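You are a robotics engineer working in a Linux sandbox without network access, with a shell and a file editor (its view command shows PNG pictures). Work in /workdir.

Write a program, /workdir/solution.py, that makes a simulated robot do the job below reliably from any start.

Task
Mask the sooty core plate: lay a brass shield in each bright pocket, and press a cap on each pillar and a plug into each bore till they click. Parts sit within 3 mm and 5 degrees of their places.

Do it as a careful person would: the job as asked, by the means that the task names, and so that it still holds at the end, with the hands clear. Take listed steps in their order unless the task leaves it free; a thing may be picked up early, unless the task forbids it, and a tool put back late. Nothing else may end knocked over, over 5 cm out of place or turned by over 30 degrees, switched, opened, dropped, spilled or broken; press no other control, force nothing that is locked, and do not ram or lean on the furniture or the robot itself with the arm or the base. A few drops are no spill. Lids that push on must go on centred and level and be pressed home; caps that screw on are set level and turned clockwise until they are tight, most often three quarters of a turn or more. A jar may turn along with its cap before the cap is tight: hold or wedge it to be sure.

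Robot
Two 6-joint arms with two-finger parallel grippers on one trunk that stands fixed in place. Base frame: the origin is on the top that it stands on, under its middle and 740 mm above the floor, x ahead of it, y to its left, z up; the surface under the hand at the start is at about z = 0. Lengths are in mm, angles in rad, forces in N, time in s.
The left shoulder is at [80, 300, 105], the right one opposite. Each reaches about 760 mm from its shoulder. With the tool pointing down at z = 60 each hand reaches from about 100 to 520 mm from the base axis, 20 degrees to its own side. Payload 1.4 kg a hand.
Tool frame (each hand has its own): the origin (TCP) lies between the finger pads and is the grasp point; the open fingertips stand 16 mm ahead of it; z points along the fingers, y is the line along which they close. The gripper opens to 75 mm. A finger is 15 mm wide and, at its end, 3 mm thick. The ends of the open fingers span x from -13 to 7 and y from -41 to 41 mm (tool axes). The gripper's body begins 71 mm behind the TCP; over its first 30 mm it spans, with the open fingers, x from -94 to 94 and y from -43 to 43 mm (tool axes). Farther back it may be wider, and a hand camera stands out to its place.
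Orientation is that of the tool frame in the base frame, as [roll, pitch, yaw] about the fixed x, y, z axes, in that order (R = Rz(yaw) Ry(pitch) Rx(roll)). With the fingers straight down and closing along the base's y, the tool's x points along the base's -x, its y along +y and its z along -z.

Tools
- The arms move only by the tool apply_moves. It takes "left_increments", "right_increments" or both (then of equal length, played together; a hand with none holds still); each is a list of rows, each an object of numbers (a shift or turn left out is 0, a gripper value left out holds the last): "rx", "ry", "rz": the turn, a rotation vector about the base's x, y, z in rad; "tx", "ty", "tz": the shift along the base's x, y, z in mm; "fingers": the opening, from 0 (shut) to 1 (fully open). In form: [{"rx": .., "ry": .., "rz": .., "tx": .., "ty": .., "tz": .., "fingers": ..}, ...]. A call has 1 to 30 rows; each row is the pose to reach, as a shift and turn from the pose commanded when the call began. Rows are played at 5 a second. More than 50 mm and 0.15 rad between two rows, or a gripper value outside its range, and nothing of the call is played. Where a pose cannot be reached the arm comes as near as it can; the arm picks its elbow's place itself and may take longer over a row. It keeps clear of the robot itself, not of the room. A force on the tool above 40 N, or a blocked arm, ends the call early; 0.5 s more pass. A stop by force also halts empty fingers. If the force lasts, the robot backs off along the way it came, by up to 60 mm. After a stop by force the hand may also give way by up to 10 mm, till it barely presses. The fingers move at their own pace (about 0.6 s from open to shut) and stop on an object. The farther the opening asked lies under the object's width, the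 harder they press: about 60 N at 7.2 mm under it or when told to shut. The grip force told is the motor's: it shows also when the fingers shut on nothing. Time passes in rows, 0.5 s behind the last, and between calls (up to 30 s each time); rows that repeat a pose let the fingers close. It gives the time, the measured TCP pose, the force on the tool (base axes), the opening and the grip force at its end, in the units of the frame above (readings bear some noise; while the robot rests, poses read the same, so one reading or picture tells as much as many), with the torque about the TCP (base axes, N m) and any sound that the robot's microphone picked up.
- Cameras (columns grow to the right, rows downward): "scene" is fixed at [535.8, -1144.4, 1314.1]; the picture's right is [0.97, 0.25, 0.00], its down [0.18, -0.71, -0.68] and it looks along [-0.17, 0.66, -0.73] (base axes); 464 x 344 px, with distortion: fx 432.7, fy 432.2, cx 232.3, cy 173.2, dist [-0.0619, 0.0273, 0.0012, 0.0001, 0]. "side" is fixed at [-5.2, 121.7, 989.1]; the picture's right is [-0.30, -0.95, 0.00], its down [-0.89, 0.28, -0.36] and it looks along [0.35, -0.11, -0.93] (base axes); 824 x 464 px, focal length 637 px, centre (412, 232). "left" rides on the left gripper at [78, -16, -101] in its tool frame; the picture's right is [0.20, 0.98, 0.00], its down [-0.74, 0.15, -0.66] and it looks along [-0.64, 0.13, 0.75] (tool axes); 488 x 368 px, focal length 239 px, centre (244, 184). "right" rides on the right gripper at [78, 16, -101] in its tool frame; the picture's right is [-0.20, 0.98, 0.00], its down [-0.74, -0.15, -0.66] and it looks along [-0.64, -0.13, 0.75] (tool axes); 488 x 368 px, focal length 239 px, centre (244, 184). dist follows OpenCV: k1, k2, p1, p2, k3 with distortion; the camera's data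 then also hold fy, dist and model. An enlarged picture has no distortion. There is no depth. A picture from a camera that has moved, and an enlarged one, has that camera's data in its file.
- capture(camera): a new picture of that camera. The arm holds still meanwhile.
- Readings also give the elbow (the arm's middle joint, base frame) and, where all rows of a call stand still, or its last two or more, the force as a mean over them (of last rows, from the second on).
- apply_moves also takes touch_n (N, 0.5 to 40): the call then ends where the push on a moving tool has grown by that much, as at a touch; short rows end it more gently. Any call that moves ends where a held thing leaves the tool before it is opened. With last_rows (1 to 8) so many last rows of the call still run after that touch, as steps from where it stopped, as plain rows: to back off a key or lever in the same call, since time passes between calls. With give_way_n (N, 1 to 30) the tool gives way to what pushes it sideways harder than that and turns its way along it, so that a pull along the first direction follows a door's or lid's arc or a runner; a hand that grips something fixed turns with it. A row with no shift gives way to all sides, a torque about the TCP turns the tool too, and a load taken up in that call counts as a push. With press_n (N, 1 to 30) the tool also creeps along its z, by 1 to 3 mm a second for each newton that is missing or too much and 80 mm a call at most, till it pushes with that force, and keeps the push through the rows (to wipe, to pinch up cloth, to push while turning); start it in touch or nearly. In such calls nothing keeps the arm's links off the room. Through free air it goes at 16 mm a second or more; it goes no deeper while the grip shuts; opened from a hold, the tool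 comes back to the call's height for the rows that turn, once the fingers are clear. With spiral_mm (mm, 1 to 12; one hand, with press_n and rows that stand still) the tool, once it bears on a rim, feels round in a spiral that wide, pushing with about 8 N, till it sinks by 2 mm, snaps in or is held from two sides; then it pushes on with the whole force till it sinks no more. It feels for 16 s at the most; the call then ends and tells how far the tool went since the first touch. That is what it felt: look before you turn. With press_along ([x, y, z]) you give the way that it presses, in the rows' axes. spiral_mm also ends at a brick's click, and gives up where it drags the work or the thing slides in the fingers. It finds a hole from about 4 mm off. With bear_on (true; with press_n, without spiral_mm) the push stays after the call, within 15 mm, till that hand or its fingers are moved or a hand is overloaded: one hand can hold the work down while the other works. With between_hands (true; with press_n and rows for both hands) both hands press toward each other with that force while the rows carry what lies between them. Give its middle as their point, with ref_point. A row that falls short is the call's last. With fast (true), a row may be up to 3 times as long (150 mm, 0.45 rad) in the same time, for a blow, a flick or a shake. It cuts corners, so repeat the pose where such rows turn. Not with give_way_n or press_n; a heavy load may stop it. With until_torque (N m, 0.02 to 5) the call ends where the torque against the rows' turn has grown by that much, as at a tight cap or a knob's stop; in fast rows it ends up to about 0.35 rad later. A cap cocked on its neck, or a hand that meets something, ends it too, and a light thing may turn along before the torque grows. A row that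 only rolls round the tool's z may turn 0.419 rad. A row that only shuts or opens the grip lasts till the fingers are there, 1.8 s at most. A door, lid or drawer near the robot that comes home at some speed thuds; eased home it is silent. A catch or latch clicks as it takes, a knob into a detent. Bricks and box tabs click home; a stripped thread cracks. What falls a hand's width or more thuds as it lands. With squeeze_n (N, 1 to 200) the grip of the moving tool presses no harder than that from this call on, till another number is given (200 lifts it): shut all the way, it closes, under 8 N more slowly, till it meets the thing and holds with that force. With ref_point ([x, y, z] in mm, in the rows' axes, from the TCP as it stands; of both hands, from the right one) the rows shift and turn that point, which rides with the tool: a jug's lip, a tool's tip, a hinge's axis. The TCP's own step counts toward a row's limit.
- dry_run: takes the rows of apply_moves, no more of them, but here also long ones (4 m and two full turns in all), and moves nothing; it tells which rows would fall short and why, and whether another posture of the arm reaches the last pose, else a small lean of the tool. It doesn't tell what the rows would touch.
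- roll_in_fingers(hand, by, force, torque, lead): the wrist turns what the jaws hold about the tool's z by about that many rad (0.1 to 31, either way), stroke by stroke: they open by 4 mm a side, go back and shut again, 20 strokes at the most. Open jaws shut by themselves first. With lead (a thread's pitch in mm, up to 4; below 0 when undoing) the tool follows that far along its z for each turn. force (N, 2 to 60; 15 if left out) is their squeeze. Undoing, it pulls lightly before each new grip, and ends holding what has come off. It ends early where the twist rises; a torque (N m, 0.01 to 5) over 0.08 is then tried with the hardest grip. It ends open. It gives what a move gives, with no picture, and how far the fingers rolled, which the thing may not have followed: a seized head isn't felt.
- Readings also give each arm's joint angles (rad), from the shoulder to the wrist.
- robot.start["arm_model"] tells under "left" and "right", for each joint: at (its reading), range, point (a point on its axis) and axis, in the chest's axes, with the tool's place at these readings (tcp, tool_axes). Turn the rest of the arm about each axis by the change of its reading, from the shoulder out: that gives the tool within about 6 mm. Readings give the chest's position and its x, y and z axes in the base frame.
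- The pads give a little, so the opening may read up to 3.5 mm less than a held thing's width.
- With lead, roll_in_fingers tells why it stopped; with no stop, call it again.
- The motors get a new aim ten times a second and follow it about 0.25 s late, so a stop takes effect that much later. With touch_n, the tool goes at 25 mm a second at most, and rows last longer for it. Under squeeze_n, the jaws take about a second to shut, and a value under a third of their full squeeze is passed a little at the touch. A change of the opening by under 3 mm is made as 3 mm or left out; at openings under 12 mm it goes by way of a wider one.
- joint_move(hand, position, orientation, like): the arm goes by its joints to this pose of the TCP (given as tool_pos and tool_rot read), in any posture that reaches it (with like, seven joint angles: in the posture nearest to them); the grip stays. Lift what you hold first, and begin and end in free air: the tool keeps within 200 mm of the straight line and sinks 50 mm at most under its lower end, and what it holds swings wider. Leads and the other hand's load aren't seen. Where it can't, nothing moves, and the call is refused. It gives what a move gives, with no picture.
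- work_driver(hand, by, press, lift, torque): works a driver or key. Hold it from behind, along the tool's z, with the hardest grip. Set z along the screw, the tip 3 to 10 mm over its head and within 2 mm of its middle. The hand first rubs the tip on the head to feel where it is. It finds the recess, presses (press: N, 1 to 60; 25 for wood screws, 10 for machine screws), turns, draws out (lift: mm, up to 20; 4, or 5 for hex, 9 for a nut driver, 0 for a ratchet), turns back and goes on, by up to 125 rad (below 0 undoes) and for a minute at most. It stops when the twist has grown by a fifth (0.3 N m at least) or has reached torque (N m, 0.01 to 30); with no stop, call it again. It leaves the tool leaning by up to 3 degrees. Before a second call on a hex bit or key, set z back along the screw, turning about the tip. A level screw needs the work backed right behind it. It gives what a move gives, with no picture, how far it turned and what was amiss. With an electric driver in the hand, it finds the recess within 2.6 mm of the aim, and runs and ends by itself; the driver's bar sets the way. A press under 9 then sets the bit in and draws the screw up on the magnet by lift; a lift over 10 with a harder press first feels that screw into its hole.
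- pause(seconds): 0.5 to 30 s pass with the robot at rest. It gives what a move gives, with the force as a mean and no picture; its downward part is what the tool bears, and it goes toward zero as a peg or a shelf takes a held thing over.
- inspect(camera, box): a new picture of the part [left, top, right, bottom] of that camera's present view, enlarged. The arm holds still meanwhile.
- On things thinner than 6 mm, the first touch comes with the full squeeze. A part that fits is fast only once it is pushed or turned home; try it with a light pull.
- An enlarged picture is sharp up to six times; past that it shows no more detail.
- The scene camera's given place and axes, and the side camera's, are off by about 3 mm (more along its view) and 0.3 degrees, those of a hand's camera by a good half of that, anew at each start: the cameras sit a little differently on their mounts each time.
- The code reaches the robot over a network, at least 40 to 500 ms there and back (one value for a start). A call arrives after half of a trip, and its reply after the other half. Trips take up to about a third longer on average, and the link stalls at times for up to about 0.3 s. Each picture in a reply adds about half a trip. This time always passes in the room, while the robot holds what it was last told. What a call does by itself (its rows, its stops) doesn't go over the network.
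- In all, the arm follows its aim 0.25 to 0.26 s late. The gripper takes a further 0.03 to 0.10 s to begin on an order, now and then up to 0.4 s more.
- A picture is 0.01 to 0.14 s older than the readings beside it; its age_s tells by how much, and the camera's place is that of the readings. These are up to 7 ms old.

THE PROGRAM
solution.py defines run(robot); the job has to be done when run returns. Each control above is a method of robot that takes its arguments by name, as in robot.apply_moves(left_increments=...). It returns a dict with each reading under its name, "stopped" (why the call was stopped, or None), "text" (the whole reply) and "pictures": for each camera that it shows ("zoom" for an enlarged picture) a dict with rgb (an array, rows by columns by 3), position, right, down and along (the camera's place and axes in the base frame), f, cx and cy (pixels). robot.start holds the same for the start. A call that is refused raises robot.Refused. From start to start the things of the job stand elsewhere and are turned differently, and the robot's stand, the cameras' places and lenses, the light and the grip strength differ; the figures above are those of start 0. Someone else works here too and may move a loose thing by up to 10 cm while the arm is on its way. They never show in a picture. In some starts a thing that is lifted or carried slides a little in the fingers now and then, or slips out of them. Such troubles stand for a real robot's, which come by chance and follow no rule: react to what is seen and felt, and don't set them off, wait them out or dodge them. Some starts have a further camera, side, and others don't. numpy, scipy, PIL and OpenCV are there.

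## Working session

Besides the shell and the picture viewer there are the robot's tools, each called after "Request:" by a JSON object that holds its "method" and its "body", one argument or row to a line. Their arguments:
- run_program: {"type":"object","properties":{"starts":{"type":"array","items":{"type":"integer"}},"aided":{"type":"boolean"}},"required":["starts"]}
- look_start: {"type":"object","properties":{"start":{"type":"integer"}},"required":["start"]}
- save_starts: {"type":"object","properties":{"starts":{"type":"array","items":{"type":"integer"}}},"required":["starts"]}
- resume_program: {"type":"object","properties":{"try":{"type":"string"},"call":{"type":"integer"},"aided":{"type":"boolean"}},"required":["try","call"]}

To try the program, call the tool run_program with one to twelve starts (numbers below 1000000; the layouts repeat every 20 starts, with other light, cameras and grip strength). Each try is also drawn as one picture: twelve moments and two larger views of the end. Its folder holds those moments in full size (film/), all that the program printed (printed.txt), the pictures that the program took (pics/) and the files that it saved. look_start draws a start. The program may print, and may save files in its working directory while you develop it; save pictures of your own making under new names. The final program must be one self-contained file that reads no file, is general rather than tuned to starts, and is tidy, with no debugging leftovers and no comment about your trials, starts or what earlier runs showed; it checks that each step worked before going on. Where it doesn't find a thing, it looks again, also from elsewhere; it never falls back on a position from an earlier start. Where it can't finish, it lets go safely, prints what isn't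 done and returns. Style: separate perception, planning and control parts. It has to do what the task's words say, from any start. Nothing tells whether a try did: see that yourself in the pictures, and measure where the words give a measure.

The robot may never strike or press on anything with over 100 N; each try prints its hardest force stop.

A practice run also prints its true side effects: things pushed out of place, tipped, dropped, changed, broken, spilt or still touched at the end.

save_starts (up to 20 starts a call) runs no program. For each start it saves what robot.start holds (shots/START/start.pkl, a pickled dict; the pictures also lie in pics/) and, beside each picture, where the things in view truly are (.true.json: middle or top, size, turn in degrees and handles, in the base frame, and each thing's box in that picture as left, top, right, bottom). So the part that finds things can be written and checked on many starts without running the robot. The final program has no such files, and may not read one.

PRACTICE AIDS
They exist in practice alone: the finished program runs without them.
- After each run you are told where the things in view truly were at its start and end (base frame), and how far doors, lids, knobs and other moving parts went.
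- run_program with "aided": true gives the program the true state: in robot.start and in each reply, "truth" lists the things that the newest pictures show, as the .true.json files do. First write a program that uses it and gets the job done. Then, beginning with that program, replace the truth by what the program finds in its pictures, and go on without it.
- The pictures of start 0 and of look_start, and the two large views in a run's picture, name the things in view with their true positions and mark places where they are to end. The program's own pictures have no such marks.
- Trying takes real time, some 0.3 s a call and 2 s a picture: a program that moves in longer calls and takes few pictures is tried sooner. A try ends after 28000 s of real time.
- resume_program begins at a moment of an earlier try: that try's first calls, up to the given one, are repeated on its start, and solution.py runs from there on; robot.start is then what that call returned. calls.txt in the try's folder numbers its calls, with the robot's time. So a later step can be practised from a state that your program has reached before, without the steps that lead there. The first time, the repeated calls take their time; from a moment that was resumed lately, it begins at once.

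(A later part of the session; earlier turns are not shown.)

```bash
cd /workdir; cat src/45_parts.py src/47_scene.py
```

```text
# ----------------------------------------------------------------------------
# Perception: finding the parts by colour and fitting their shapes
# ----------------------------------------------------------------------------

# Hues are the logarithms of red and blue over green, counted from the board's hue.
TABLE_HUE = np.array([0.31, -0.46])
# Mixes of red, green and blue that are higher on a part than on anything around it.
TINTS = {"red": (1.0, -1.5, 0.0), "orange": (0.9, -0.7, -1.0), "brass": (-0.25, 1.1, -1.5),
         "blue": (-0.4, -0.9, 0.9), "green": (-0.9, 1.0, -0.6)}


def hues(picture):
    rgb = cv2.GaussianBlur(picture.rgb, (0, 0), 0.7) + 4.0
    return np.log(rgb[..., ::2] / rgb[..., 1:2]), rgb


def board_hue(picture):
    """The board's hue under this camera's colour cast: the bluest common hue that has the table's beside it."""
    hue, rgb = hues(picture)
    hue = hue[(rgb[..., 1] > 70.0) & (rgb.max(2) < 252.0)]

    def support(centre, width):
        return np.exp(-0.5 * np.sum((hue[::7] - centre) ** 2, 1) / width**2).sum()

    choices = [np.array([red, blue]) for red in np.arange(-0.32, 0.1, 0.02) for blue in np.arange(-0.1, 0.3, 0.02)]
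    best = max(choices, key=lambda choice: support(choice, 0.02) * (support(choice + TABLE_HUE, 0.05) + 20.0))
    near = hue[np.linalg.norm(hue - best, axis=1) < 0.06]
    return np.median(near, 0) if len(near) else best


def colour_masks(picture):
    """Where each colour of interest shows."""
    hue, rgb = hues(picture)
    hue = hue - picture.cast
    red, blue = hue[..., 0], hue[..., 1]
    rules = {"red": (red > 0.5) & (blue > -0.62 * red),
             "orange": (red > np.maximum(0.47, 0.32 - 0.23 * blue)) & (blue < -0.62 * red),
             "brass": (red > -0.05) & (red < 0.32 - 0.23 * blue) & (blue < -0.42 - 0.9 * np.minimum(red, 0.4)),
             "board": (np.hypot(red, blue) < 0.1) & (rgb[..., 1] > 45.0),
             "glare": rgb[..., :2].min(2) > 240.0,
             "blue": (blue > 0.22) & (red < 0.15),
             "green": (red < -0.15) & (blue < -0.1) & (red + blue < -0.45)}
    return {colour: rule & (rgb.max(2) > 20.0) for colour, rule in rules.items()}


class View:
    """A picture whose camera has been placed, with the solids that may hide parts from it."""

    def __init__(self, picture, camera, screens):
        self.picture, self.camera, self.screens = picture, camera, screens
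        self.eye = camera[:3, 3]
        self.masks = colour_masks(picture)
        self.covered = self.shadow(screens, 0.01 * picture.f)
        self.near_covered = self.shadow(screens, 0.07 * picture.f)

    def project(self, points):
        return self.picture.project(self.camera, points)

    def scale_at(self, point):
        """Pixels to the millimetre."""
        return self.picture.f / max((point - self.eye) @ self.camera[:3, 2], 1.0)

    def point_at(self, pixel, height):
        ray = self.picture.rays(self.camera, pixel)
        return self.eye + ray * (height - self.eye[2]) / min(ray[2], -1e-3)

    def in_the_open(self, pixel):
        """Whether a part at this pixel would show nearly whole."""
        size = int(15.0 * self.scale_at(self.point_at(pixel, BOARD_TOP + 13.0)))
        column, row = np.rint(pixel).astype(int)
        return (self.picture.contains(pixel, size)
                and self.covered[row - size:row + size + 1, column - size:column + size + 1].mean() < 0.15)

    def shadow(self, solids, margin=0.0):
        """The pixels that these solids take up."""
        image = np.zeros(self.picture.rgb.shape[:2], np.uint8)
        for solid in solids:
            ahead = (solid.corners - self.eye) @ self.camera[:3, 2] > 5.0
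            if ahead.sum() > 2:
                outline = cv2.convexHull(np.clip(self.project(solid.corners[ahead]) * 8, -4e4, 4e4).astype(np.int32))
                cv2.fillConvexPoly(image, outline, 1, shift=3)
                if margin >= 0.5:
                    cv2.polylines(image, [outline], True, 1, int(2 * margin), shift=3)
        return image > 0


def part_edges(part, view):
    """The outline of a part, less what is hidden."""
    solids, tint = part.solids, TINTS[part.kind.colour]
    pieces = []
    for solid in solids:
        edges = outline_edges(solid, view.eye, 1.0, -np.array(tint))
        beyond = view.eye + 2.0 * (edges.points - view.eye)
        for other in solids:
            if other is not solid:
                keep = ~other.hides(view.eye, beyond, 0.4)
                edges, beyond = edges[keep], beyond[keep]
        pieces.append(edges)
    edges = Edges.joined(pieces).unhidden(view.eye, view.screens, 1.0).unhidden(view.eye, [PLATE], -1.5)
    across = edges.tangents @ view.camera[:3, :2]
    edges.group = np.round(np.arctan2(across[:, 1], across[:, 0]) * 4 / np.pi).astype(int) % 8
    return edges


def with_local_contrast(edges, view, width):
    """The edges, each looking for the change of colour that is seen across it."""
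    pixels, normals = edge_normals(view.picture, view.camera, edges)
    sides = pixels[:, None] + normals[:, None] * (width * np.array([[-1.0], [-1.5], [1.0], [1.5]]))
    colours = view.picture.colours_at(sides)
    change = colours[:, 2:].sum(1) - colours[:, :2].sum(1)
    fitting = np.sum(change * edges.rise, 1, keepdims=True) > 0
    rise = np.where(fitting, 0.6 * unit(change) + 0.3 * edges.rise, edges.rise)
    return Edges(edges.points, edges.tangents, rise, edges.group)


def fit_part(guess, views, doubt, reach=3.0):
    """Refine a part's place.  `doubt` is the covariance of its middle and axes; `reach` is in mm."""
    kind, prior = guess.kind, np.linalg.inv(doubt)
    to_foot = pose(np.eye(3), -kind.middle)
    start = centred = guess.place @ inverse(to_foot)
    weights = np.zeros(1)
    for span, tolerance in ((reach, reach / 2), (reach, reach / 3), (0.6 * reach, reach / 5),
                            (1.2, 0.35), (0.8, 0.2), (0.6, 0.15), (0.6, 0.15)):
        rows = []
        for view in views:
            scale = view.scale_at(centred[:3, 3])
            edges = part_edges(Part(kind, centred @ to_foot), view)
            if span < 1.0 and len(edges):
                edges = with_local_contrast(edges, view, 1.0 + 0.4 * scale)
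            edges, normals, misses, clear = match_edges(view.picture, view.camera, edges, int(span * scale) + 2)
            rates = point_rates(view.picture, view.camera, edges.points, normals)
            rates = np.column_stack([rates, np.cross(edges.points - centred[:3, 3], rates)])
            spread = np.hypot(tolerance * scale, 0.5)
            rows.append((rates / spread, misses / spread, clear, edges.group))
        rates, misses, clear, groups = (np.concatenate(column) for column in zip(*rows))
        if len(misses) < 12:
            return replace(guess, share=0.0)
        step, _, weights = robust_step(rates, misses, clear, groups, 1.0, prior, difference(start, centred))
        centred = nudged(centred, step)
    return replace(guess, place=centred @ to_foot, share=weights.mean())


def doubt_of(shift, swing, axes=np.eye(3)):
    """A covariance from the spreads along and about these axes."""
    frame = np.kron(np.eye(2), axes)
    return frame * np.concatenate([np.broadcast_to(shift, 3), np.broadcast_to(swing, 3)]) ** 2 @ frame.T


def likely_axes(kind):
    """Ways in which a part may have come to rest."""
    headings = np.arange(16) * np.pi / 8
    spins = (0.0, np.pi / 2) if kind.oblong else (0.0,)
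    level = [rot(2, heading) @ rot(1, tilt) for tilt in (0.0, np.pi)
             for heading in (np.arange(12) * np.pi / 12 if kind.oblong else (0.0,))]
    tilts = (1.05, np.pi / 2, 2.1) if kind.clicks else (0.4, np.pi / 2, 2.2)
    return level + [rot(2, heading) @ rot(1, tilt) @ rot(2, spin)
                    for tilt in tilts for heading in headings for spin in spins]


def rough_places(kind, view, mask, pixel, count):
    """The places near a pixel at which the part's shadow fits the mask best."""
    spot = view.point_at(pixel, BOARD_TOP + 13.0)
    spot = view.point_at(pixel, ground_height(spot) + 13.0)
    shrink = 20.0 / (kind.radius * view.scale_at(spot))
    warp = np.column_stack([shrink * np.eye(2), 56.0 - shrink * np.asarray(pixel)])
    evidence = np.where(mask, 1.0, np.where(view.covered, 0.0, -1.0)).astype(np.float32)
    evidence = cv2.warpAffine(cv2.GaussianBlur(evidence, (0, 0), 0.4 / shrink), warp, (112, 112))
    ranked = []
    for axes in likely_axes(kind):
        part = Part(kind, resting(kind, axes, spot))
        centre = view.project(part.middle)
        stencil = np.zeros((65, 65), np.uint8)
        for solid in kind.solids:
            corners = (view.project(carry(part.place, solid.corners)) - centre) * shrink + 32.0
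            cv2.fillConvexPoly(stencil, cv2.convexHull((corners * 8).astype(np.int32)), 1, shift=3)
        fringe = cv2.dilate(stencil, np.ones((7, 7))) - stencil
        scores = cv2.matchTemplate(evidence, (stencil - 0.6 * fringe).astype(np.float32), cv2.TM_CCORR)
        _, score, _, corner = cv2.minMaxLoc(scores)
        middle = view.point_at(pixel + (np.array(corner) - 24.0) / shrink, part.middle[2])
        ranked.append((score, Part(kind, shifted(part.place, middle - part.middle))))
    return [part for _, part in sorted(ranked, key=lambda entry: -entry[0])[:count]]


def flipped(part):
    return replace(part, place=part.place @ pose(rot(0, np.pi), 2 * part.kind.middle))


def with_mouth_checked(part, view):
    """A cap turned end for end if the end that faces the camera says so: its mouth is dark."""
    kind = part.kind
    facing = unit(view.eye - part.middle) @ part.place[:3, 2]
    end = kind.height * (facing > 0)
    squareness = abs(unit(view.eye - carry(part.place, UP[None] * end)[0]) @ part.place[:3, 2])
    if abs(facing) < 0.3 or squareness < 0.2:
        return part

    def brightness(radius):
        points = carry(part.place, circle(radius, end))
        seen = view.picture.contains(view.project(points))
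        for screen in view.screens:
            seen &= ~screen.hides(view.eye, points, 1.0)
        return np.median(view.picture.colours_at(view.project(points[seen])[None])[..., 0]) if seen.sum() > 12 else np.nan

    ratio = brightness(0.65 * kind.mouth) / brightness(0.6 * kind.mouth + 0.4 * kind.grip_radius)
    if not (ratio < 0.75 or ratio > 0.85):
        return part
    return replace(flipped(part) if (ratio < 0.75) == (facing > 0) else part, end_known=True)


def overlap(part, view, mask):
    """How well the part's shadow and the patch of colour under it agree, from 0 to 1."""
    solids = part.solids
    if ground_height(part.middle) == PLATE_TOP:
        solids = [Convex(np.maximum(solid.corners, (-np.inf, -np.inf, PLATE_TOP)), solid.planes) for solid in solids]
    shadow, around = view.shadow(solids), view.shadow(solids, 4.0 * view.scale_at(part.middle))
    return (mask & shadow).sum() / max(((mask & around) | (shadow & ~view.covered)).sum(), 1)


def fit_on_seat(kind, seat, view, mask):
    """The part as it would stand on a seat, at the height that suits the picture best."""
    guesses = [Part(kind, pose(np.eye(3), seat + height * UP)) for height in np.arange(0.0, kind.entry + 2.0, 2.0)]
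    guess = max(guesses, key=lambda part: overlap(part, view, mask))
    aside, swing = (0.4, 0.04) if kind.clicks else (1.0, 0.08)
    return fit_part(guess, [view], doubt_of((aside, aside, 4.0), swing), 2.5)


def recognise(kinds, view, mask, pixel):
    """The part that best explains the patch of colour round a pixel."""
    fits = []
    for kind in kinds:
        for guess in rough_places(kind, view, mask, pixel, 8):
            part = fit_part(guess, [view], doubt_of(12.0, 0.35))
            sunk = abs(carry(part.place, kind.corners)[:, 2].min() - ground_height(part.middle))
            fits.append((part.share + 2.0 * overlap(part, view, mask) - 0.02 * max(sunk - 14.0, 0.0)
                         + 0.1 * (part.tilt < 0.2), part))
        for seat in kind.seats:
            if np.linalg.norm(view.project(seat + kind.grip) - pixel) < 35.0 * view.scale_at(seat):
                part = fit_on_seat(kind, seat, view, mask)
                fits.append((part.share + 2.0 * overlap(part, view, mask) + 0.15, part))
    part = max(fits, key=lambda entry: entry[0])[1]
    if part.kind.mouth:
        part = with_mouth_checked(replace(part, end_known=False), view)
        part = fit_part(part, [view], doubt_of(12.0, 0.35), 1.2)
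    return part
# ----------------------------------------------------------------------------
# Perception: what is known of the board and the parts on it
# ----------------------------------------------------------------------------


def rough_board(view):
    """The pose of the board in the frame in which the view is placed, up to a half turn."""
    cell, corner = 6.0, np.array([-300.0, -800.0])
    spots = np.stack(np.meshgrid(np.arange(230), np.arange(267), indexing="ij"), -1) * cell + corner
    spots = np.dstack([spots, np.full(spots.shape[:2], BOARD_TOP)])
    pixels = view.project(spots)
    seen = view.picture.contains(pixels) & ((spots - view.eye) @ view.camera[:3, 2] > 30.0)
    columns, rows = np.rint(pixels * seen[..., None]).astype(int).transpose(2, 0, 1)
    evidence = (np.where(view.masks["board"], 1.0, -1.0) * ~view.covered)[rows, columns] * seen
    grid = np.stack(np.meshgrid(*2 * [np.arange(-64, 65) * cell], indexing="ij"), -1)
    best = (-np.inf, None)
    for yaw in np.radians(np.arange(-90, 90, 3)):
        local = abs(grid @ rot(2, yaw)[:2, :2])
        stencil = np.select([np.all(local < half, -1) for half in (PLATE_HALF, BOARD_HALF, BOARD_HALF + 40.0)],
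                            [-1.5, 1.0, -0.7])
        scores = cv2.matchTemplate(evidence.astype(np.float32), stencil.astype(np.float32), cv2.TM_CCORR)
        _, score, _, (column, row) = cv2.minMaxLoc(scores)
        if score > best[0]:
            best = (score, pose(rot(2, yaw), np.append(corner + cell * np.array([row + 64, column + 64]), 0.0)))
    return best[1]


def rough_camera(view):
    """The camera's pose in the work frame, up to a half turn, from the board's colour alone."""
    start = inverse(rough_board(view)) @ view.camera
    spots = np.stack(np.meshgrid(*(np.arange(1, size, 3) for size in view.picture.size.astype(int))), -1).reshape(-1, 2)
    spots = spots[~view.covered[spots[:, 1], spots[:, 0]]]
    evidence = np.where(view.masks["board"][spots[:, 1], spots[:, 0]], 1.0, -1.0)

    def placed(step):
        swung = pose(turn(0.06 * step[3:]), np.zeros(3)) @ start
        height = start[2, 3] + 8.0 * step[2]
        return pose(swung[:3, :3], swung[:3, 3] * height / swung[2, 3] + np.append(20.0 * step[:2], 0.0))

    def within(camera, rays, half, height):
        hits = camera[:2, 3] + rays[:, :2] * ((height - camera[2, 3]) / np.minimum(rays[:, 2:], -1e-3))
        return np.clip(0.5 + (half - abs(hits)).min(1) / 10.0, 0.0, 1.0)

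    def misfit(step):
        camera = placed(step)
        rays = view.picture.rays(camera, spots)
        plate = np.maximum(*(within(camera, rays, PLATE_HALF, height) for height in (BOARD_TOP, PLATE_TOP)))
        return 15.0 * step @ step - evidence @ (within(camera, rays, BOARD_HALF, BOARD_TOP) * (1.0 - plate))

    return placed(minimize(misfit, np.zeros(6), method="BFGS", options={"eps": 0.02, "maxiter": 40}).x)


def first_camera_fit(pictures, told_tool, gap):
    """Find the fixture in a hand's pictures with nothing known.  Gives the fit and how sure its half turn is."""
    told = pictures[0].told_pose
    rough = rough_camera(View(pictures[0], told, hand_solids(told_tool, gap)))
    fits = [fit_camera(pictures, pose(rot(2, half_turn), np.zeros(3)) @ rough, doubt_of(15.0, 0.05),
                       lambda camera: hand_solids(camera @ inverse(told) @ told_tool, gap), reach=12)
            for half_turn in (0.0, np.pi)]
    fits.sort(key=lambda fit: -fit.matched)
    return fits[0], fits[0].matched - fits[1].matched


def seat_near(part):
    """The seat on or over which a part stands, or None."""
    for seat in part.kind.seats:
        offset = part.place[:3, 3] - seat
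        aside = 6.0 if part.kind.clicks else 14.0
        if np.linalg.norm(offset[:2]) < aside and -6.0 < offset[2] < part.kind.entry + 4.0 and part.tilt < 0.4:
            return seat
    return None


def grounded(part, view):
    """The part slid along the line of sight, where a little sliding makes it touch the ground."""
    corners = carry(part.place, part.kind.corners)
    gap = min(corner[2] - ground_height(corner) for corner in corners[::2])
    sight = part.middle - view.eye
    if abs(gap) > 5.0 or seat_near(part) is not None:
        return part
    return replace(part, place=shifted(part.place, -gap * sight / min(sight[2], -0.5 * np.linalg.norm(sight))))


def colour_patches(view, colour, known):
    """Middles of the patches of a part's size and colour that no known solid explains."""
    scale = view.scale_at(known[0].corners[0]) if known else 1.0
    fresh = view.masks[colour] & ~view.shadow(known, 1.5 + 2.0 * min(scale, 2.0))
    fresh = cv2.morphologyEx(fresh.astype(np.uint8), cv2.MORPH_CLOSE, np.ones((3, 3)))
    _, _, stats, middles = cv2.connectedComponentsWithStats(fresh)
    patches = []
    for area, pixel in zip(stats[1:, 4], middles[1:]):
        spot = view.point_at(pixel, BOARD_TOP + 13.0)
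        size = area / view.scale_at(spot) ** 2
        if area > 25 and 90.0 < size < 4500.0 and np.all(abs(spot[:2]) < BOARD_HALF + (220.0, 130.0)):
            patches.append((size, pixel))
    return [pixel for _, pixel in sorted(patches, key=lambda patch: -patch[0])]


class Scene:
    """The parts whose places are known."""

    def __init__(self):
        self.parts = []

    def of_kind(self, kind):
        return [part for part in self.parts if part.kind is kind]

    def others(self, part):
        return [other for other in self.parts if other is not part]

    def solids(self, apart_from=None):
        return [solid for part in self.others(apart_from) for solid in part.solids]

    def filled(self):
        seats = [seat_near(part) for part in self.parts]
        return [tuple(seat[:2]) for seat in seats if seat is not None]

    def missing(self):
        return [kind for kind in KINDS if len(self.of_kind(kind)) < len(kind.seats)]

    def forget(self, part):
        self.parts = self.others(part)

    def note(self, part):
        """Keep a part, in the place of any that it shows to be gone."""
        self.parts = [other for other in self.parts if np.linalg.norm(other.middle - part.middle) > 15.0]
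        alike = self.of_kind(part.kind)
        if len(alike) >= len(part.kind.seats):
            self.forget(max(alike, key=lambda other: seat_near(other) is None))
        self.parts.append(part)

    def screens_before(self, part, eye):
        """The solids that may stand between the eye and a part."""
        distance = np.linalg.norm(part.middle - eye)
        near = [other for other in self.others(part) if np.linalg.norm(other.middle - eye) < distance + 10.0
                and 15.0 < np.linalg.norm(other.middle - part.middle) < 130.0]
        fixed = [solid for solid in PILLAR_SOLIDS if np.linalg.norm(solid.corners.mean(0) - eye) < distance + 10.0
                 and np.linalg.norm(solid.corners.mean(0)[:2] - part.middle[:2]) > 8.0]
        if ground_height(part.middle) < PLATE_TOP:
            fixed.append(PLATE)
        return [solid for other in near for solid in other.solids] + fixed

    def mask_for(self, part, view):
        """Where a part's colour shows in a view, other than on parts of the same colour."""
        colour = part.kind.colour
        mask = view.masks[colour] | (view.masks["glare"] & (colour == "brass"))
        alike = [solid for other in self.others(part) if other.kind.colour == colour for solid in other.solids]
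        return mask & ~(view.shadow(alike, 1.0) & ~view.shadow(part.solids))

    def drop_vanished(self, view):
        """Forget the parts that should show in this view and do not."""
        for part in list(self.parts):
            if not view.picture.contains(view.project(part.middle), 10.0):
                continue
            points = carry(part.place, 0.6 * (part.kind.solids[-1].corners - part.kind.grip) + part.kind.grip)
            for screen in self.screens_before(part, view.eye):
                points = points[~screen.hides(view.eye, points, 1.0)] if len(points) else points
            pixels = view.project(points)
            columns, rows = np.rint(pixels[view.picture.contains(pixels, 1.0)]).astype(int).T
            shown = ~view.covered[rows, columns]
            if shown.sum() > 0.6 * len(part.kind.solids[-1].corners):
                colours = [part.kind.colour] + ["glare"] * (part.kind.colour == "brass")
                if sum(view.masks[colour][rows, columns] for colour in colours)[shown].mean() < 0.3:
                    self.forget(part)


class Coverage:
    """How much a look at each spot on and round the board is worth while a part is missing."""

    def __init__(self):
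        grid = np.stack(np.meshgrid(np.arange(-300, 301, 25.0), np.arange(-400, 401, 25.0)), -1).reshape(-1, 2)
        self.spots = np.array([(*spot, ground_height(spot) + 12.0) for spot in grid])
        self.usual = np.exp(-np.linalg.norm(np.maximum(abs(grid) - BOARD_HALF, 0.0), axis=1) / 45.0)
        self.worth = self.usual.copy()

    def lost_near(self, point):
        self.worth = self.usual * 0.5 + 4.0 * np.exp(-np.linalg.norm(self.spots[:, :2] - point[:2], axis=1) / 60.0)

    def shown(self, view, camera):
        """The spots that a camera like the view's shows well from this pose."""
        pixels = view.picture.project(camera, self.spots)
        sight = camera[:3, 3] - self.spots
        shown = view.picture.contains(pixels, 20.0) & (unit(sight)[:, 2] > 0.45) & (sight @ camera[:3, 2] < 0.0)
        shown &= (np.linalg.norm(sight, axis=1) < 480.0) & ~PLATE.hides(camera[:3, 3], self.spots)
        columns, rows = np.rint(pixels * shown[:, None]).astype(int).T
        return shown & ~view.near_covered[rows, columns]

    def note(self, view):
        self.worth[self.shown(view, view.camera)] *= 0.15

    def best_spots(self, count):
        """The middles of the regions that are most worth a look."""
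        nearness = np.exp(-np.sum((self.spots[:, None, :2] - self.spots[:, :2]) ** 2, 2) / 90.0**2)
        worth, chosen = self.worth, []
        for _ in range(count):
            chosen.append(np.argmax(nearness @ worth))
            worth = worth * (1.0 - nearness[chosen[-1]])
        return self.spots[chosen]
```

```bash
cd /workdir; cat src/50_calibration.py src/60_space.py src/62_grasps.py src/65_routes.py
```

```text
# ----------------------------------------------------------------------------
# Perception: where a hand truly is, learnt from what its camera sees
# ----------------------------------------------------------------------------


def gravity_torques(hand, q):
    """The torque (N m) that the arm's own weight puts on each joint, roughly."""
    tool, points, axes = chain(hand, q)
    weights = np.array([0.0, 1.2, 1.0, 0.45, 0.4, 0.7]) * 9.81e-3
    middles = np.vstack([(points[:4] + points[1:5]) / 2, points[4] + 20 * tool[:3, 2],
                         points[4] + 75 * tool[:3, 2] + 4 * tool[:3, 0]])
    levers = np.cumsum((weights[:, None] * middles)[::-1], 0)[::-1]
    levers -= np.cumsum(weights[::-1])[::-1, None] * points
    return np.sum(axes * np.cross(levers, -UP), 1)


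@dataclass
class Sighting:
    q: np.ndarray
    play: np.ndarray
    camera: np.ndarray
    weight: np.ndarray


class Calibration:
    """Maps one arm's joint readings to its true pose in the work frame.

    The unknowns are the base's pose, the joints' zero errors, their sag, their play under
    motion and under weight, and the camera's seat on the hand.
    """

    BASE, ZERO, SAG, PLAY, DROP, SEAT = (slice(6 * i, 6 * i + 6) for i in range(6))
    EXPECTED = np.concatenate([
        np.zeros(12), np.array([0, 0.45, 0.05, 5, 4.5, 0]) * 1e-3,
        np.array([-2.3, -0.3, -0.3, -0.6, -1, -0.8]) * 1e-3,
        np.array([0, 0, 0, 1.4, 1, 0]) * 1e-3, np.zeros(6)])
    SPREAD = np.concatenate([
        (30, 30, 5, 0.013, 0.013, 0.08), (0.01, 0.012, 0.012, 0.03, 0.035, 0.055),
        np.array([1e-3, 0.3, 0.3, 2, 2, 1e-3]) * 1e-3, np.full(6, 5e-4),
        np.array([1e-3, 1e-3, 1e-3, 1.2, 0.5, 1e-3]) * 1e-3, (1.2, 1.2, 1.2, 0.0025, 0.0025, 0.0025)])
    JITTER = np.array([1.2, 0.6, 0.4, 1.0, 1.0, 0.8]) * 1e-3

    def __init__(self, hand, seat, base):
        self.hand, self.told_seat, self.told_base = hand, seat, base
        self.values, self.covariance = self.EXPECTED.copy(), np.diag(self.SPREAD**2)
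        self.sightings = []

    @property
    def base(self):
        """The pose of the robot's base frame in the work frame."""
        return nudged(self.told_base, self.values[self.BASE])

    @property
    def seat(self):
        return nudged(self.told_seat, self.values[self.SEAT])

    def slack_terms(self, q, play):
        load = gravity_torques(self.hand, q)
        return np.hstack([np.diag(term) for term in (np.ones(6), load, play, np.tanh(load / 0.05))])

    def true_joints(self, q, play):
        return q + self.slack_terms(q, play) @ self.values[6:30]

    def tool(self, q, play):
        return self.base @ forward(self.hand, self.true_joints(q, play))

    def readings_for(self, tool, play):
        """The joint readings at which the tool truly stands at the given pose."""
        true = joints_for(self.hand, inverse(self.base) @ tool)
        q = true - self.values[self.ZERO]
        for _ in range(2):
            q = q + true - self.true_joints(q, play)
        return q

    def usual_offset(self):
        return self.values[self.ZERO] + self.values[self.SAG] * (0, 7.5, 5.2, 0.2, 0, 0)

    def rough_tools(self, q):
        """As tool, less exactly, for a stack of readings."""
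        return self.base @ forward(self.hand, q + self.usual_offset())

    def rough_readings(self, tools):
        """As readings_for, less exactly, for a stack of poses."""
        return joints_for(self.hand, inverse(self.base) @ tools) - self.usual_offset()

    def linearised(self, q, play):
        """The camera's pose, its rates by the unknowns and the covariance of its jitter."""
        base = self.base
        tool, points, axes = chain(self.hand, self.true_joints(q, play))
        camera = base @ tool @ self.seat
        eye, points, axes = camera[:3, 3], carry(base, points), axes @ base[:3, :3].T
        joints = np.concatenate([np.cross(axes, eye - points), axes], 1).T
        by_base = np.eye(6)
        by_base[:3, 3:] = np.cross(np.eye(3), eye - base[:3, 3]).T
        by_seat = np.kron(np.eye(2), (base @ tool)[:3, :3])
        rates = np.hstack([by_base, joints @ self.slack_terms(q, play), by_seat])
        return camera, rates, (joints * self.JITTER**2) @ joints.T

    def expected_camera(self, q, play):
        camera, rates, jitter = self.linearised(q, play)
        return camera, rates @ self.covariance @ rates.T + jitter

    def learn(self, q, play, fit):
        noise = np.linalg.inv(fit.information + np.diag([1e-4] * 3 + [1.0] * 3))
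        noise += self.linearised(q, play)[2] + np.diag([0.1] * 3 + [4e-4] * 3) ** 2
        self.sightings.append(Sighting(q, play, fit.camera, np.linalg.inv(noise)))
        for _ in range(3 if len(self.sightings) < 6 else 1):
            information = np.diag(self.SPREAD**-2.0)
            pull = information @ (self.EXPECTED - self.values)
            for sighting in self.sightings[:12] + self.sightings[12:][-48:]:
                camera, rates, _ = self.linearised(sighting.q, sighting.play)
                miss = difference(sighting.camera, camera)
                misfit = miss @ sighting.weight @ miss if len(self.sightings) > 6 else 0.0
                weighted = rates.T @ sighting.weight / max(1.0, misfit / 15.0)
                information += weighted @ rates
                pull += weighted @ miss
            self.covariance = np.linalg.inv(information)
            self.values = self.values + self.covariance @ pull
# ----------------------------------------------------------------------------
# Planning: free space and paths through it
# ----------------------------------------------------------------------------

TALL = 900.0
RESTING_JOINTS = np.array([-0.6, 0.0, 1.55, 1.2, np.pi / 2, 0.0])


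def finger_points():
    cuts, points = np.array(FINGER_CUTS[::-1], float), []
    for z in (16, 10, 3, -5, -15, -25, -35, -43, -50, -63):
        back, front, thick = (np.interp(z, cuts[:, 0], cuts[:, i]) for i in (1, 2, 3))
        across = np.linspace(back, front, 2 + int((front - back) / 14))
        points += [(x, y, z) for x in across for y in (0.0, thick)]
    return np.array(points)


FINGER_POINTS = finger_points()
# Spheres (x, y, z, radius) round the rest of the hand: palm, wrist and the camera's rod.
BODY_SPHERES = np.array(
    [(x, y, -76.0, 13.0) for x in (-83.0, -55.0, -28.0, -1.0) for y in (-34.0, -11.0, 11.0, 34.0)]
    + [(-44.0, 0.0, z, radius) for z, radius in ((-105.0, 45.0), (-140.0, 36.0), (-170.0, 45.0))]
    + [(x, 0.0, -118.0, 16.0) for x in (15.0, 45.0)])


def hand_spheres(hand, gap, load=None):
    """Spheres round the hand and what it holds, each with the room that it should keep."""
    fingers = [(FINGER_POINTS + (0.0, gap / 2, 0.0)) * (1.0, sense, 1.0) for sense in (1, -1)]
    spheres = np.vstack([np.pad(np.vstack(fingers), ((0, 0), (0, 1))), BODY_SPHERES,
                         (85.0, -17.0 * SIDE[hand], -109.0, 17.0)])
    spheres[:, 3] += 1.5 + 0.03 * np.linalg.norm(spheres[:, :3] - (0.0, 0.0, 12.0), axis=1)
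    if load is not None:
        spheres = np.vstack([spheres, np.pad(carry(load.place, load.kind.corners[::5]), ((0, 0), (0, 1)))])
    return spheres


class Space:
    """The room round one hand: every obstacle is taken as its outline from above, drawn up to its top."""

    CORNER, CELL, CELLS = np.array([-480.0, -700.0]), 1.25, (768, 1120)

    def __init__(self, hand, base, parts):
        side = SIDE[hand]
        robot = [circle(55.0, TALL), circle(65.0, 200.0, shoulder(hand)),
                 rectangle(np.array([300.0, 200.0]), TALL, (60.0, -530.0 * side))]
        surroundings = [rectangle(np.array([100.0, 700.0]), TALL, (420.0, 0.0))] + [
            rectangle(np.array([250.0, 150.0]), top, (50.0, sense * (BOARD_HALF[1] + gap + 150.0)))
            for sense in (1, -1) for gap, top in ((55.0, 70.0), (90.0, 150.0))]
        fixture = [rectangle(BOARD_HALF, BOARD_TOP), rectangle(PLATE_HALF, PLATE_TOP)]
        fixture += [circle(outer, RING_TOP, (x, y)) for x, y, _, outer in RINGS]
        fixture += [circle(radius, PILLAR_TOP, (x, y)) for x, y, radius in PILLARS]
        outlines = [carry(base, outline) for outline in robot] + surroundings + fixture
        outlines += [solid.corners for part in parts for solid in part.solids]
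        self.layers, free = [], np.ones(self.CELLS, np.uint8)
        outlines.sort(key=lambda outline: -outline[:, 2].max())
        while outlines:
            top = outlines[0][:, 2].max()
            while outlines and outlines[0][:, 2].max() > top - 1.2:
                cells = (outlines.pop(0)[:, 1::-1] - self.CORNER[::-1]) / self.CELL
                cv2.fillConvexPoly(free, cv2.convexHull((8 * cells).astype(np.int32)), 0, shift=3)
            self.layers.append((top, (self.CELL * cv2.distanceTransform(free, cv2.DIST_L2, 5)).ravel() ** 2))

    def cell_of(self, points):
        cells = np.clip((points[..., :2] - self.CORNER) / self.CELL + 0.5, 0, np.array(self.CELLS) - 1).astype(np.int32)
        return cells[..., 0] * self.CELLS[1] + cells[..., 1]

    def distance(self, points):
        cells, height = self.cell_of(points), points[..., 2].astype(np.float32)
        squared = np.maximum(height, 0.0) ** 2
        for top, aside in self.layers:
            squared = np.minimum(squared, aside[cells] + np.maximum(height - np.float32(top), 0.0) ** 2)
        return np.sqrt(squared)

    def room_beside(self, points):
        """How far it is, on the level, to anything that stands on the board."""
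        aside = [aside for top, aside in self.layers if top > BOARD_TOP + 4.0][-1]
        return np.sqrt(aside[self.cell_of(points)])

    def slack(self, tools, spheres):
        """The least room to spare round the spheres, for each tool pose."""
        return (self.distance(carry(tools, spheres[:, :3])) - spheres[:, 3]).min(-1)


def reach_margin(q):
    """As joint_margin, and the arm must not swing in toward the robot's middle."""
    return np.minimum(joint_margin(q), np.nan_to_num(1.35 - q[..., 0]))


def raised(hand, q, lift):
    """Joint angles with the hand higher by about the lift; the wrist gives way at its stop."""
    higher = joints_for(hand, shifted(forward(hand, q), lift * UP))
    if np.isnan(higher).any():
        higher = q - (0.0, lift / 450.0, 0.0, 0.0, 0.0, 0.0)
    return np.clip(higher, np.minimum(JOINT_LOW + 0.04, q), np.maximum(JOINT_HIGH - 0.04, q))


def plan_path(calibration, space, spheres, start, goal):
    """The corners of the lowest path between two postures that keeps clear of everything."""
    hand, best = calibration.hand, (-np.inf, None)
    for height in (-np.inf, 70.0, 90.0, 110.0, 130.0, 160.0, 200.0, 250.0):
        lifts = [height - calibration.rough_tools(q)[2, 3] for q in (start, goal)]
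        over = [raised(hand, q, lift) if lift > 0 else q for q, lift in zip((start, goal), lifts)]
        corners = np.array([start, *over, goal])
        steps = np.vstack([np.linspace(a, b, count) for a, b, count in zip(corners, corners[1:], (8, 50, 8))])
        tools = calibration.rough_tools(steps)
        slack = space.slack(tools, spheres)
        wanted = np.minimum.reduce([np.full(len(steps), 14.0)] + [
            slack[end] - 1.0 + 0.25 * np.linalg.norm(tools[:, :3, 3] - tools[end, :3, 3], axis=1) for end in (0, -1)])
        spare = (slack - wanted).min()
        if spare > best[0]:
            best = (spare, corners[1:])
        if spare >= 0.0:
            break
    return best[1]
# ----------------------------------------------------------------------------
# Planning: grasps and viewpoints
# ----------------------------------------------------------------------------

HEADINGS = np.arange(24) * np.pi / 12
SLANT_STEP = np.pi / 36
SLANTS = wrapped(np.arange(72) * SLANT_STEP)
PINCH = np.array([-1.0, 0.0, 10.0])
LEAST_PINCH_HEIGHT = 12.5
HOVER = 34.0
SIDE_ROOM = 6.0


@dataclass
class Grip:
    """Tool poses in a part's frame, one for each slant: each turn of the hand about the closing line."""

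    holds: np.ndarray
    width: float
    cost: float = 0.0

    @property
    def gap(self):
        return self.width + 2 * SIDE_ROOM


def grips_of(kind):
    """The ways to take a part: across its axis, or by its two ends."""

    def grip(axes, point, width, cost=0.0):
        axes = axes @ tool_axes(0.0, SLANTS)
        return Grip(pose(axes, point - axes @ PINCH), width, cost)

    grips = [grip(rot(2, heading), kind.grip, 2 * kind.grip_radius) for heading in HEADINGS[:12 if kind.oblong else 1]]
    if kind.clicks:
        grips += [grip(rot(0, sense * np.pi / 2), kind.middle, kind.height, 1.0) for sense in (1, -1)]
    return grips


def spins_of(kind, places, count=24):
    """For each place, those that look the same."""
    count = 2 if kind.oblong else count
    return places[..., None, :, :] @ pose(rot(2, np.arange(count) * 2 * np.pi / count), np.zeros(3))


def turned_onto(axes, goal):
    """The axes after the least turn that takes their z to the goal."""
    return turn(unit(np.cross(axes[:, 2], goal)) * angle_between(axes[:, 2], goal)) @ axes


def levelled(part):
    """The part's place with its axis set upright or level if it nearly is, and its y axis level."""
    axis, tilt = part.place[:3, 2], part.tilt
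    slope = wrapped(tilt, np.pi / 2)
    tilt -= slope * (abs(slope) < 0.1)
    axes = rot(2, np.arctan2(axis[1], axis[0])) @ rot(1, tilt)
    if part.kind.oblong:
        axes = turned_onto(part.place[:3, :3], axes[:, 2])
    return pose(axes, part.grip - axes @ part.kind.grip)


def clear_of_ground(kind, place):
    """The place, raised as far as the fingertips need to clear the ground beside the part."""
    grip = carry(place, kind.grip[None])[0]
    return shifted(place, max(ground_height(grip) + LEAST_PINCH_HEIGHT - grip[2], 0.0) * UP)


def pose_costs(calibration, space, tools, gap, rise):
    """How risky it is to go straight down to each tool pose from `rise` above it."""
    costs = np.full(tools.shape[:-2], np.inf)
    chosen = (tools[..., 2, 2] < -0.42) & (abs(tools[..., 2, 1]) < 0.52)
    margin = np.minimum(*(reach_margin(calibration.rough_readings(shifted(tools[chosen], lift * UP)))
                          for lift in (-5.0, rise)))
    chosen[chosen], margin = margin > 0.05, margin[margin > 0.05]
    if chosen.any():
        tools = tools[chosen]
        slack = space.slack(tools, hand_spheres(calibration.hand, gap))
        reach = np.linalg.norm((carry(inverse(calibration.base), tools[:, :3, 3]) - shoulder(calibration.hand))[:, :2], axis=1)
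        risk = (1.5 * np.exp(-slack / 2.5) + 6.0 * np.maximum(0.16 - margin, 0.0) + 4.0 * abs(tools[:, 2, 1])
                + (np.maximum(reach - 440.0, 0.0) / 120.0) ** 2 + 1.0 + tools[:, 2, 2])
        costs[chosen] = np.where(slack > -1.5, risk, np.inf)
    return costs


def sight_line(hand):
    """A line of sight, in the tool frame, through the part of the picture that the fingers leave free."""
    return unit(np.array([-0.33, 0.08 * SIDE[hand], 0.94]))


def viewpoints(calibration, space, targets, distances):
    """Postures, with their cameras, that look at one of the targets from one of the distances."""
    axes = tool_axes(HEADINGS[:, None], np.radians(np.arange(-30, 50, 10))).reshape(-1, 3, 3)
    ahead = [calibration.seat[:3, 3] + distance * sight_line(calibration.hand) for distance in distances]
    tools = np.vstack([pose(axes, target - axes @ point) for target in targets for point in ahead])
    q = calibration.rough_readings(tools)
    keep = reach_margin(q) > 0.06
    if keep.any():
        keep[keep] = space.slack(tools[keep], hand_spheres(calibration.hand, 30.0)) > 16.0
    return q[keep], tools[keep] @ calibration.seat


def in_plain_sight(space, eyes, target):
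    """Which eyes have nothing between them and a target."""
    steps = np.array([30.0, 40.0, 50.0, 65.0, 80.0, 100.0])
    return (space.distance(target + unit(eyes - target)[:, None] * steps[:, None]) > 9.0).all(1)
# ----------------------------------------------------------------------------
# Planning: routes that take a part to its seat, if need be by way of stops on the
# board where it is put down and taken anew, so as to stand it up or change hands
# ----------------------------------------------------------------------------

TRANSFER_COST = 2.0
SEAT_LEEWAY = 0.09
SEAT_HOVER = 12.0
FINGERTIPS = np.array([1.0, 0.0, 16.0])


@dataclass
class Transfer:
    """One pick and put.  `pick` and `put` are tool poses; `hold` is the tool's pose in the part's frame."""

    hand: str
    part: Part
    grip: Grip
    hold: np.ndarray
    pick: np.ndarray
    put: np.ndarray
    seat: np.ndarray
    cost: float


class Stations:
    """Places of a part, each with its spins, and what each hand's grips cost there."""

    def __init__(self, places, grips, rooms, rise, leeway=0.0, extra=0.0, scatter=None):
        self.places, self.grips = places, grips
        self.take, self.spin, self.give, self.tip = {}, {}, {}, {}
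        tips = np.arange(-int(leeway / SLANT_STEP), int(leeway / SLANT_STEP) + 1)
        for calibration, space in rooms:
            hand = calibration.hand
            costs = np.stack([pose_costs(calibration, space, places[:, :, None] @ grip.holds, grip.gap, rise)
                              + grip.cost for grip in grips], 2)
            if scatter is not None:
                costs += scatter(costs.shape)
            self.take[hand], self.spin[hand] = costs.min(1), costs.argmin(1)
            tipped = np.stack([np.roll(self.take[hand], tip, 2) + 1.2 * (tip * SLANT_STEP / max(leeway, 0.01)) ** 2
                               for tip in tips])
            self.give[hand] = tipped.min(0) + np.reshape(extra, (-1, 1, 1))
            self.tip[hand] = tips[tipped.argmin(0)]

    def tool(self, hand, station, grip, slant, giving):
        if giving:
            slant = (slant - self.tip[hand][station, grip, slant]) % len(SLANTS)
        return self.places[station, self.spin[hand][station, grip, slant]] @ self.grips[grip].holds[slant]


def free_spots(space, count=14):
    """Spots with plenty of room round them, well spread; those on the board come first."""
    spots = [(x, sense * y) for y in (155, 200, 245, 290) for x in (-90, -45, 0, 45, 90) for sense in (1, -1)]
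    spots += [(-190, y) for y in (-150, -75, 0, 75, 150)]
    spots = np.array([(*spot, ground_height(np.array(spot))) for spot in spots], float)
    spots = spots[space.room_beside(spots) > 36.0]
    chosen = list(spots[np.argsort(np.linalg.norm(spots[:, :2] - (-40.0, 0.0), axis=1))[:1]])
    while 0 < len(chosen) < min(count, len(spots)):
        apart = np.linalg.norm(spots[:, None] - chosen, axis=2).min(1)
        chosen.append(spots[np.argmax(apart * np.where(spots[:, 2] > 0, 1.0, 0.5))])
    return chosen


def stops_for(kind, grips, rooms, scatter):
    """The stations at which a part of this kind may be put down on its way."""
    spots = free_spots(rooms[0][1])
    if not spots:
        return []
    stops = []
    ways = [(0.0, HEADINGS[:12 if kind.oblong else 1], 24, kind.leeway, 0.04 / max(kind.leeway, 0.04) * kind.clicks)]
    ways += [(np.pi / 2, HEADINGS, 2, 0.18, 0.3)] * kind.clicks
    for tilt, headings, spins, leeway, cost in ways:
        places = [clear_of_ground(kind, resting(kind, rot(2, heading) @ rot(1, tilt), spot))
                  for spot in spots for heading in headings]
        extra = np.repeat([cost + 0.6 * (spot[2] < BOARD_TOP) for spot in spots], len(headings))
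        stops.append(Stations(spins_of(kind, np.array(places), spins), grips, rooms, HOVER, leeway, extra, scatter))
    return stops


def first_transfer(part, start, stops, goal, seat):
    """The first transfer on the cheapest route from the start to the goal, which lies over the seat."""
    ahead = [(goal, np.zeros(1))]
    for _ in range(3):
        onward = {hand: np.minimum.reduce([(stations.give[hand] + rest[:, None, None]).min(0) for stations, rest in ahead])
                  for hand in SIDE}
        used = ahead
        ahead = ahead[:1] + [(stop, TRANSFER_COST + np.minimum(*((stop.take[hand] + onward[hand]).min((1, 2))
                                                                  for hand in SIDE))) for stop in stops]
    totals = {hand: TRANSFER_COST + start.take[hand][0] + onward[hand] for hand in SIDE}
    hand = min(SIDE, key=lambda side: totals[side].min())
    grip, slant = np.unravel_index(totals[hand].argmin(), totals[hand].shape)
    choices = [(stations.give[hand][:, grip, slant] + rest, stations) for stations, rest in used]
    costs, stations = min(choices, key=lambda choice: choice[0].min())
    return Transfer(hand, part, start.grips[grip], start.grips[grip].holds[slant],
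                    start.tool(hand, 0, grip, slant, False), stations.tool(hand, costs.argmin(), grip, slant, True),
                    seat if stations is goal else None, totals[hand].min())


def plan_transfer(calibrations, scene, parts, seats, scatter):
    """The next transfer that brings one of these like parts nearer to one of the seats, or None."""
    kind = parts[0].kind
    grips = grips_of(kind)

    def rooms(apart_from):
        return [(calibration, Space(calibration.hand, calibration.base, scene.others(apart_from)))
                for calibration in calibrations]

    stops, routes = stops_for(kind, grips, rooms(None), scatter), []
    for part in parts:
        room = rooms(part)
        start = Stations(spins_of(kind, clear_of_ground(kind, levelled(part))[None]), grips, room, HOVER, scatter=scatter)
        routes.append([])
        for seat in seats:
            goal = Stations(spins_of(kind, pose(np.eye(3), seat + kind.release * UP)[None]), grips, room,
                            kind.entry + SEAT_HOVER - kind.release, SEAT_LEEWAY * kind.clicks, scatter=scatter)
            routes[-1].append(first_transfer(part, start, stops, goal, seat))
    pairings = [[row[column] for row, column in zip(routes, order)] for order in permutations(range(len(seats)))]
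    pairing = min(pairings, key=lambda chosen: sum(min(route.cost, 100.0) for route in chosen))
    best = min(pairing, key=lambda route: route.cost)
    return best if np.isfinite(best.cost) else None


def plan_press(calibrations, scene, part, scatter):
    """The hand, and its pose as upright as can be, that sets the shut fingertips on a part's top."""
    axes = tool_axes(HEADINGS[:, None], np.radians(np.arange(-30, 45, 5))).reshape(-1, 3, 3)
    tools, choices = pose(axes, part.top - axes @ FINGERTIPS), []
    for calibration in calibrations:
        space = Space(calibration.hand, calibration.base, scene.others(part))
        costs = pose_costs(calibration, space, shifted(tools, 3.0 * UP), 0.0, 20.0)
        costs += 8.0 * (1.0 + axes[:, 2, 2]) + scatter(costs.shape)
        choices.append((costs.min(), calibration.hand, tools[np.argmin(costs)]))
    return min(choices, key=lambda choice: choice[0])
```

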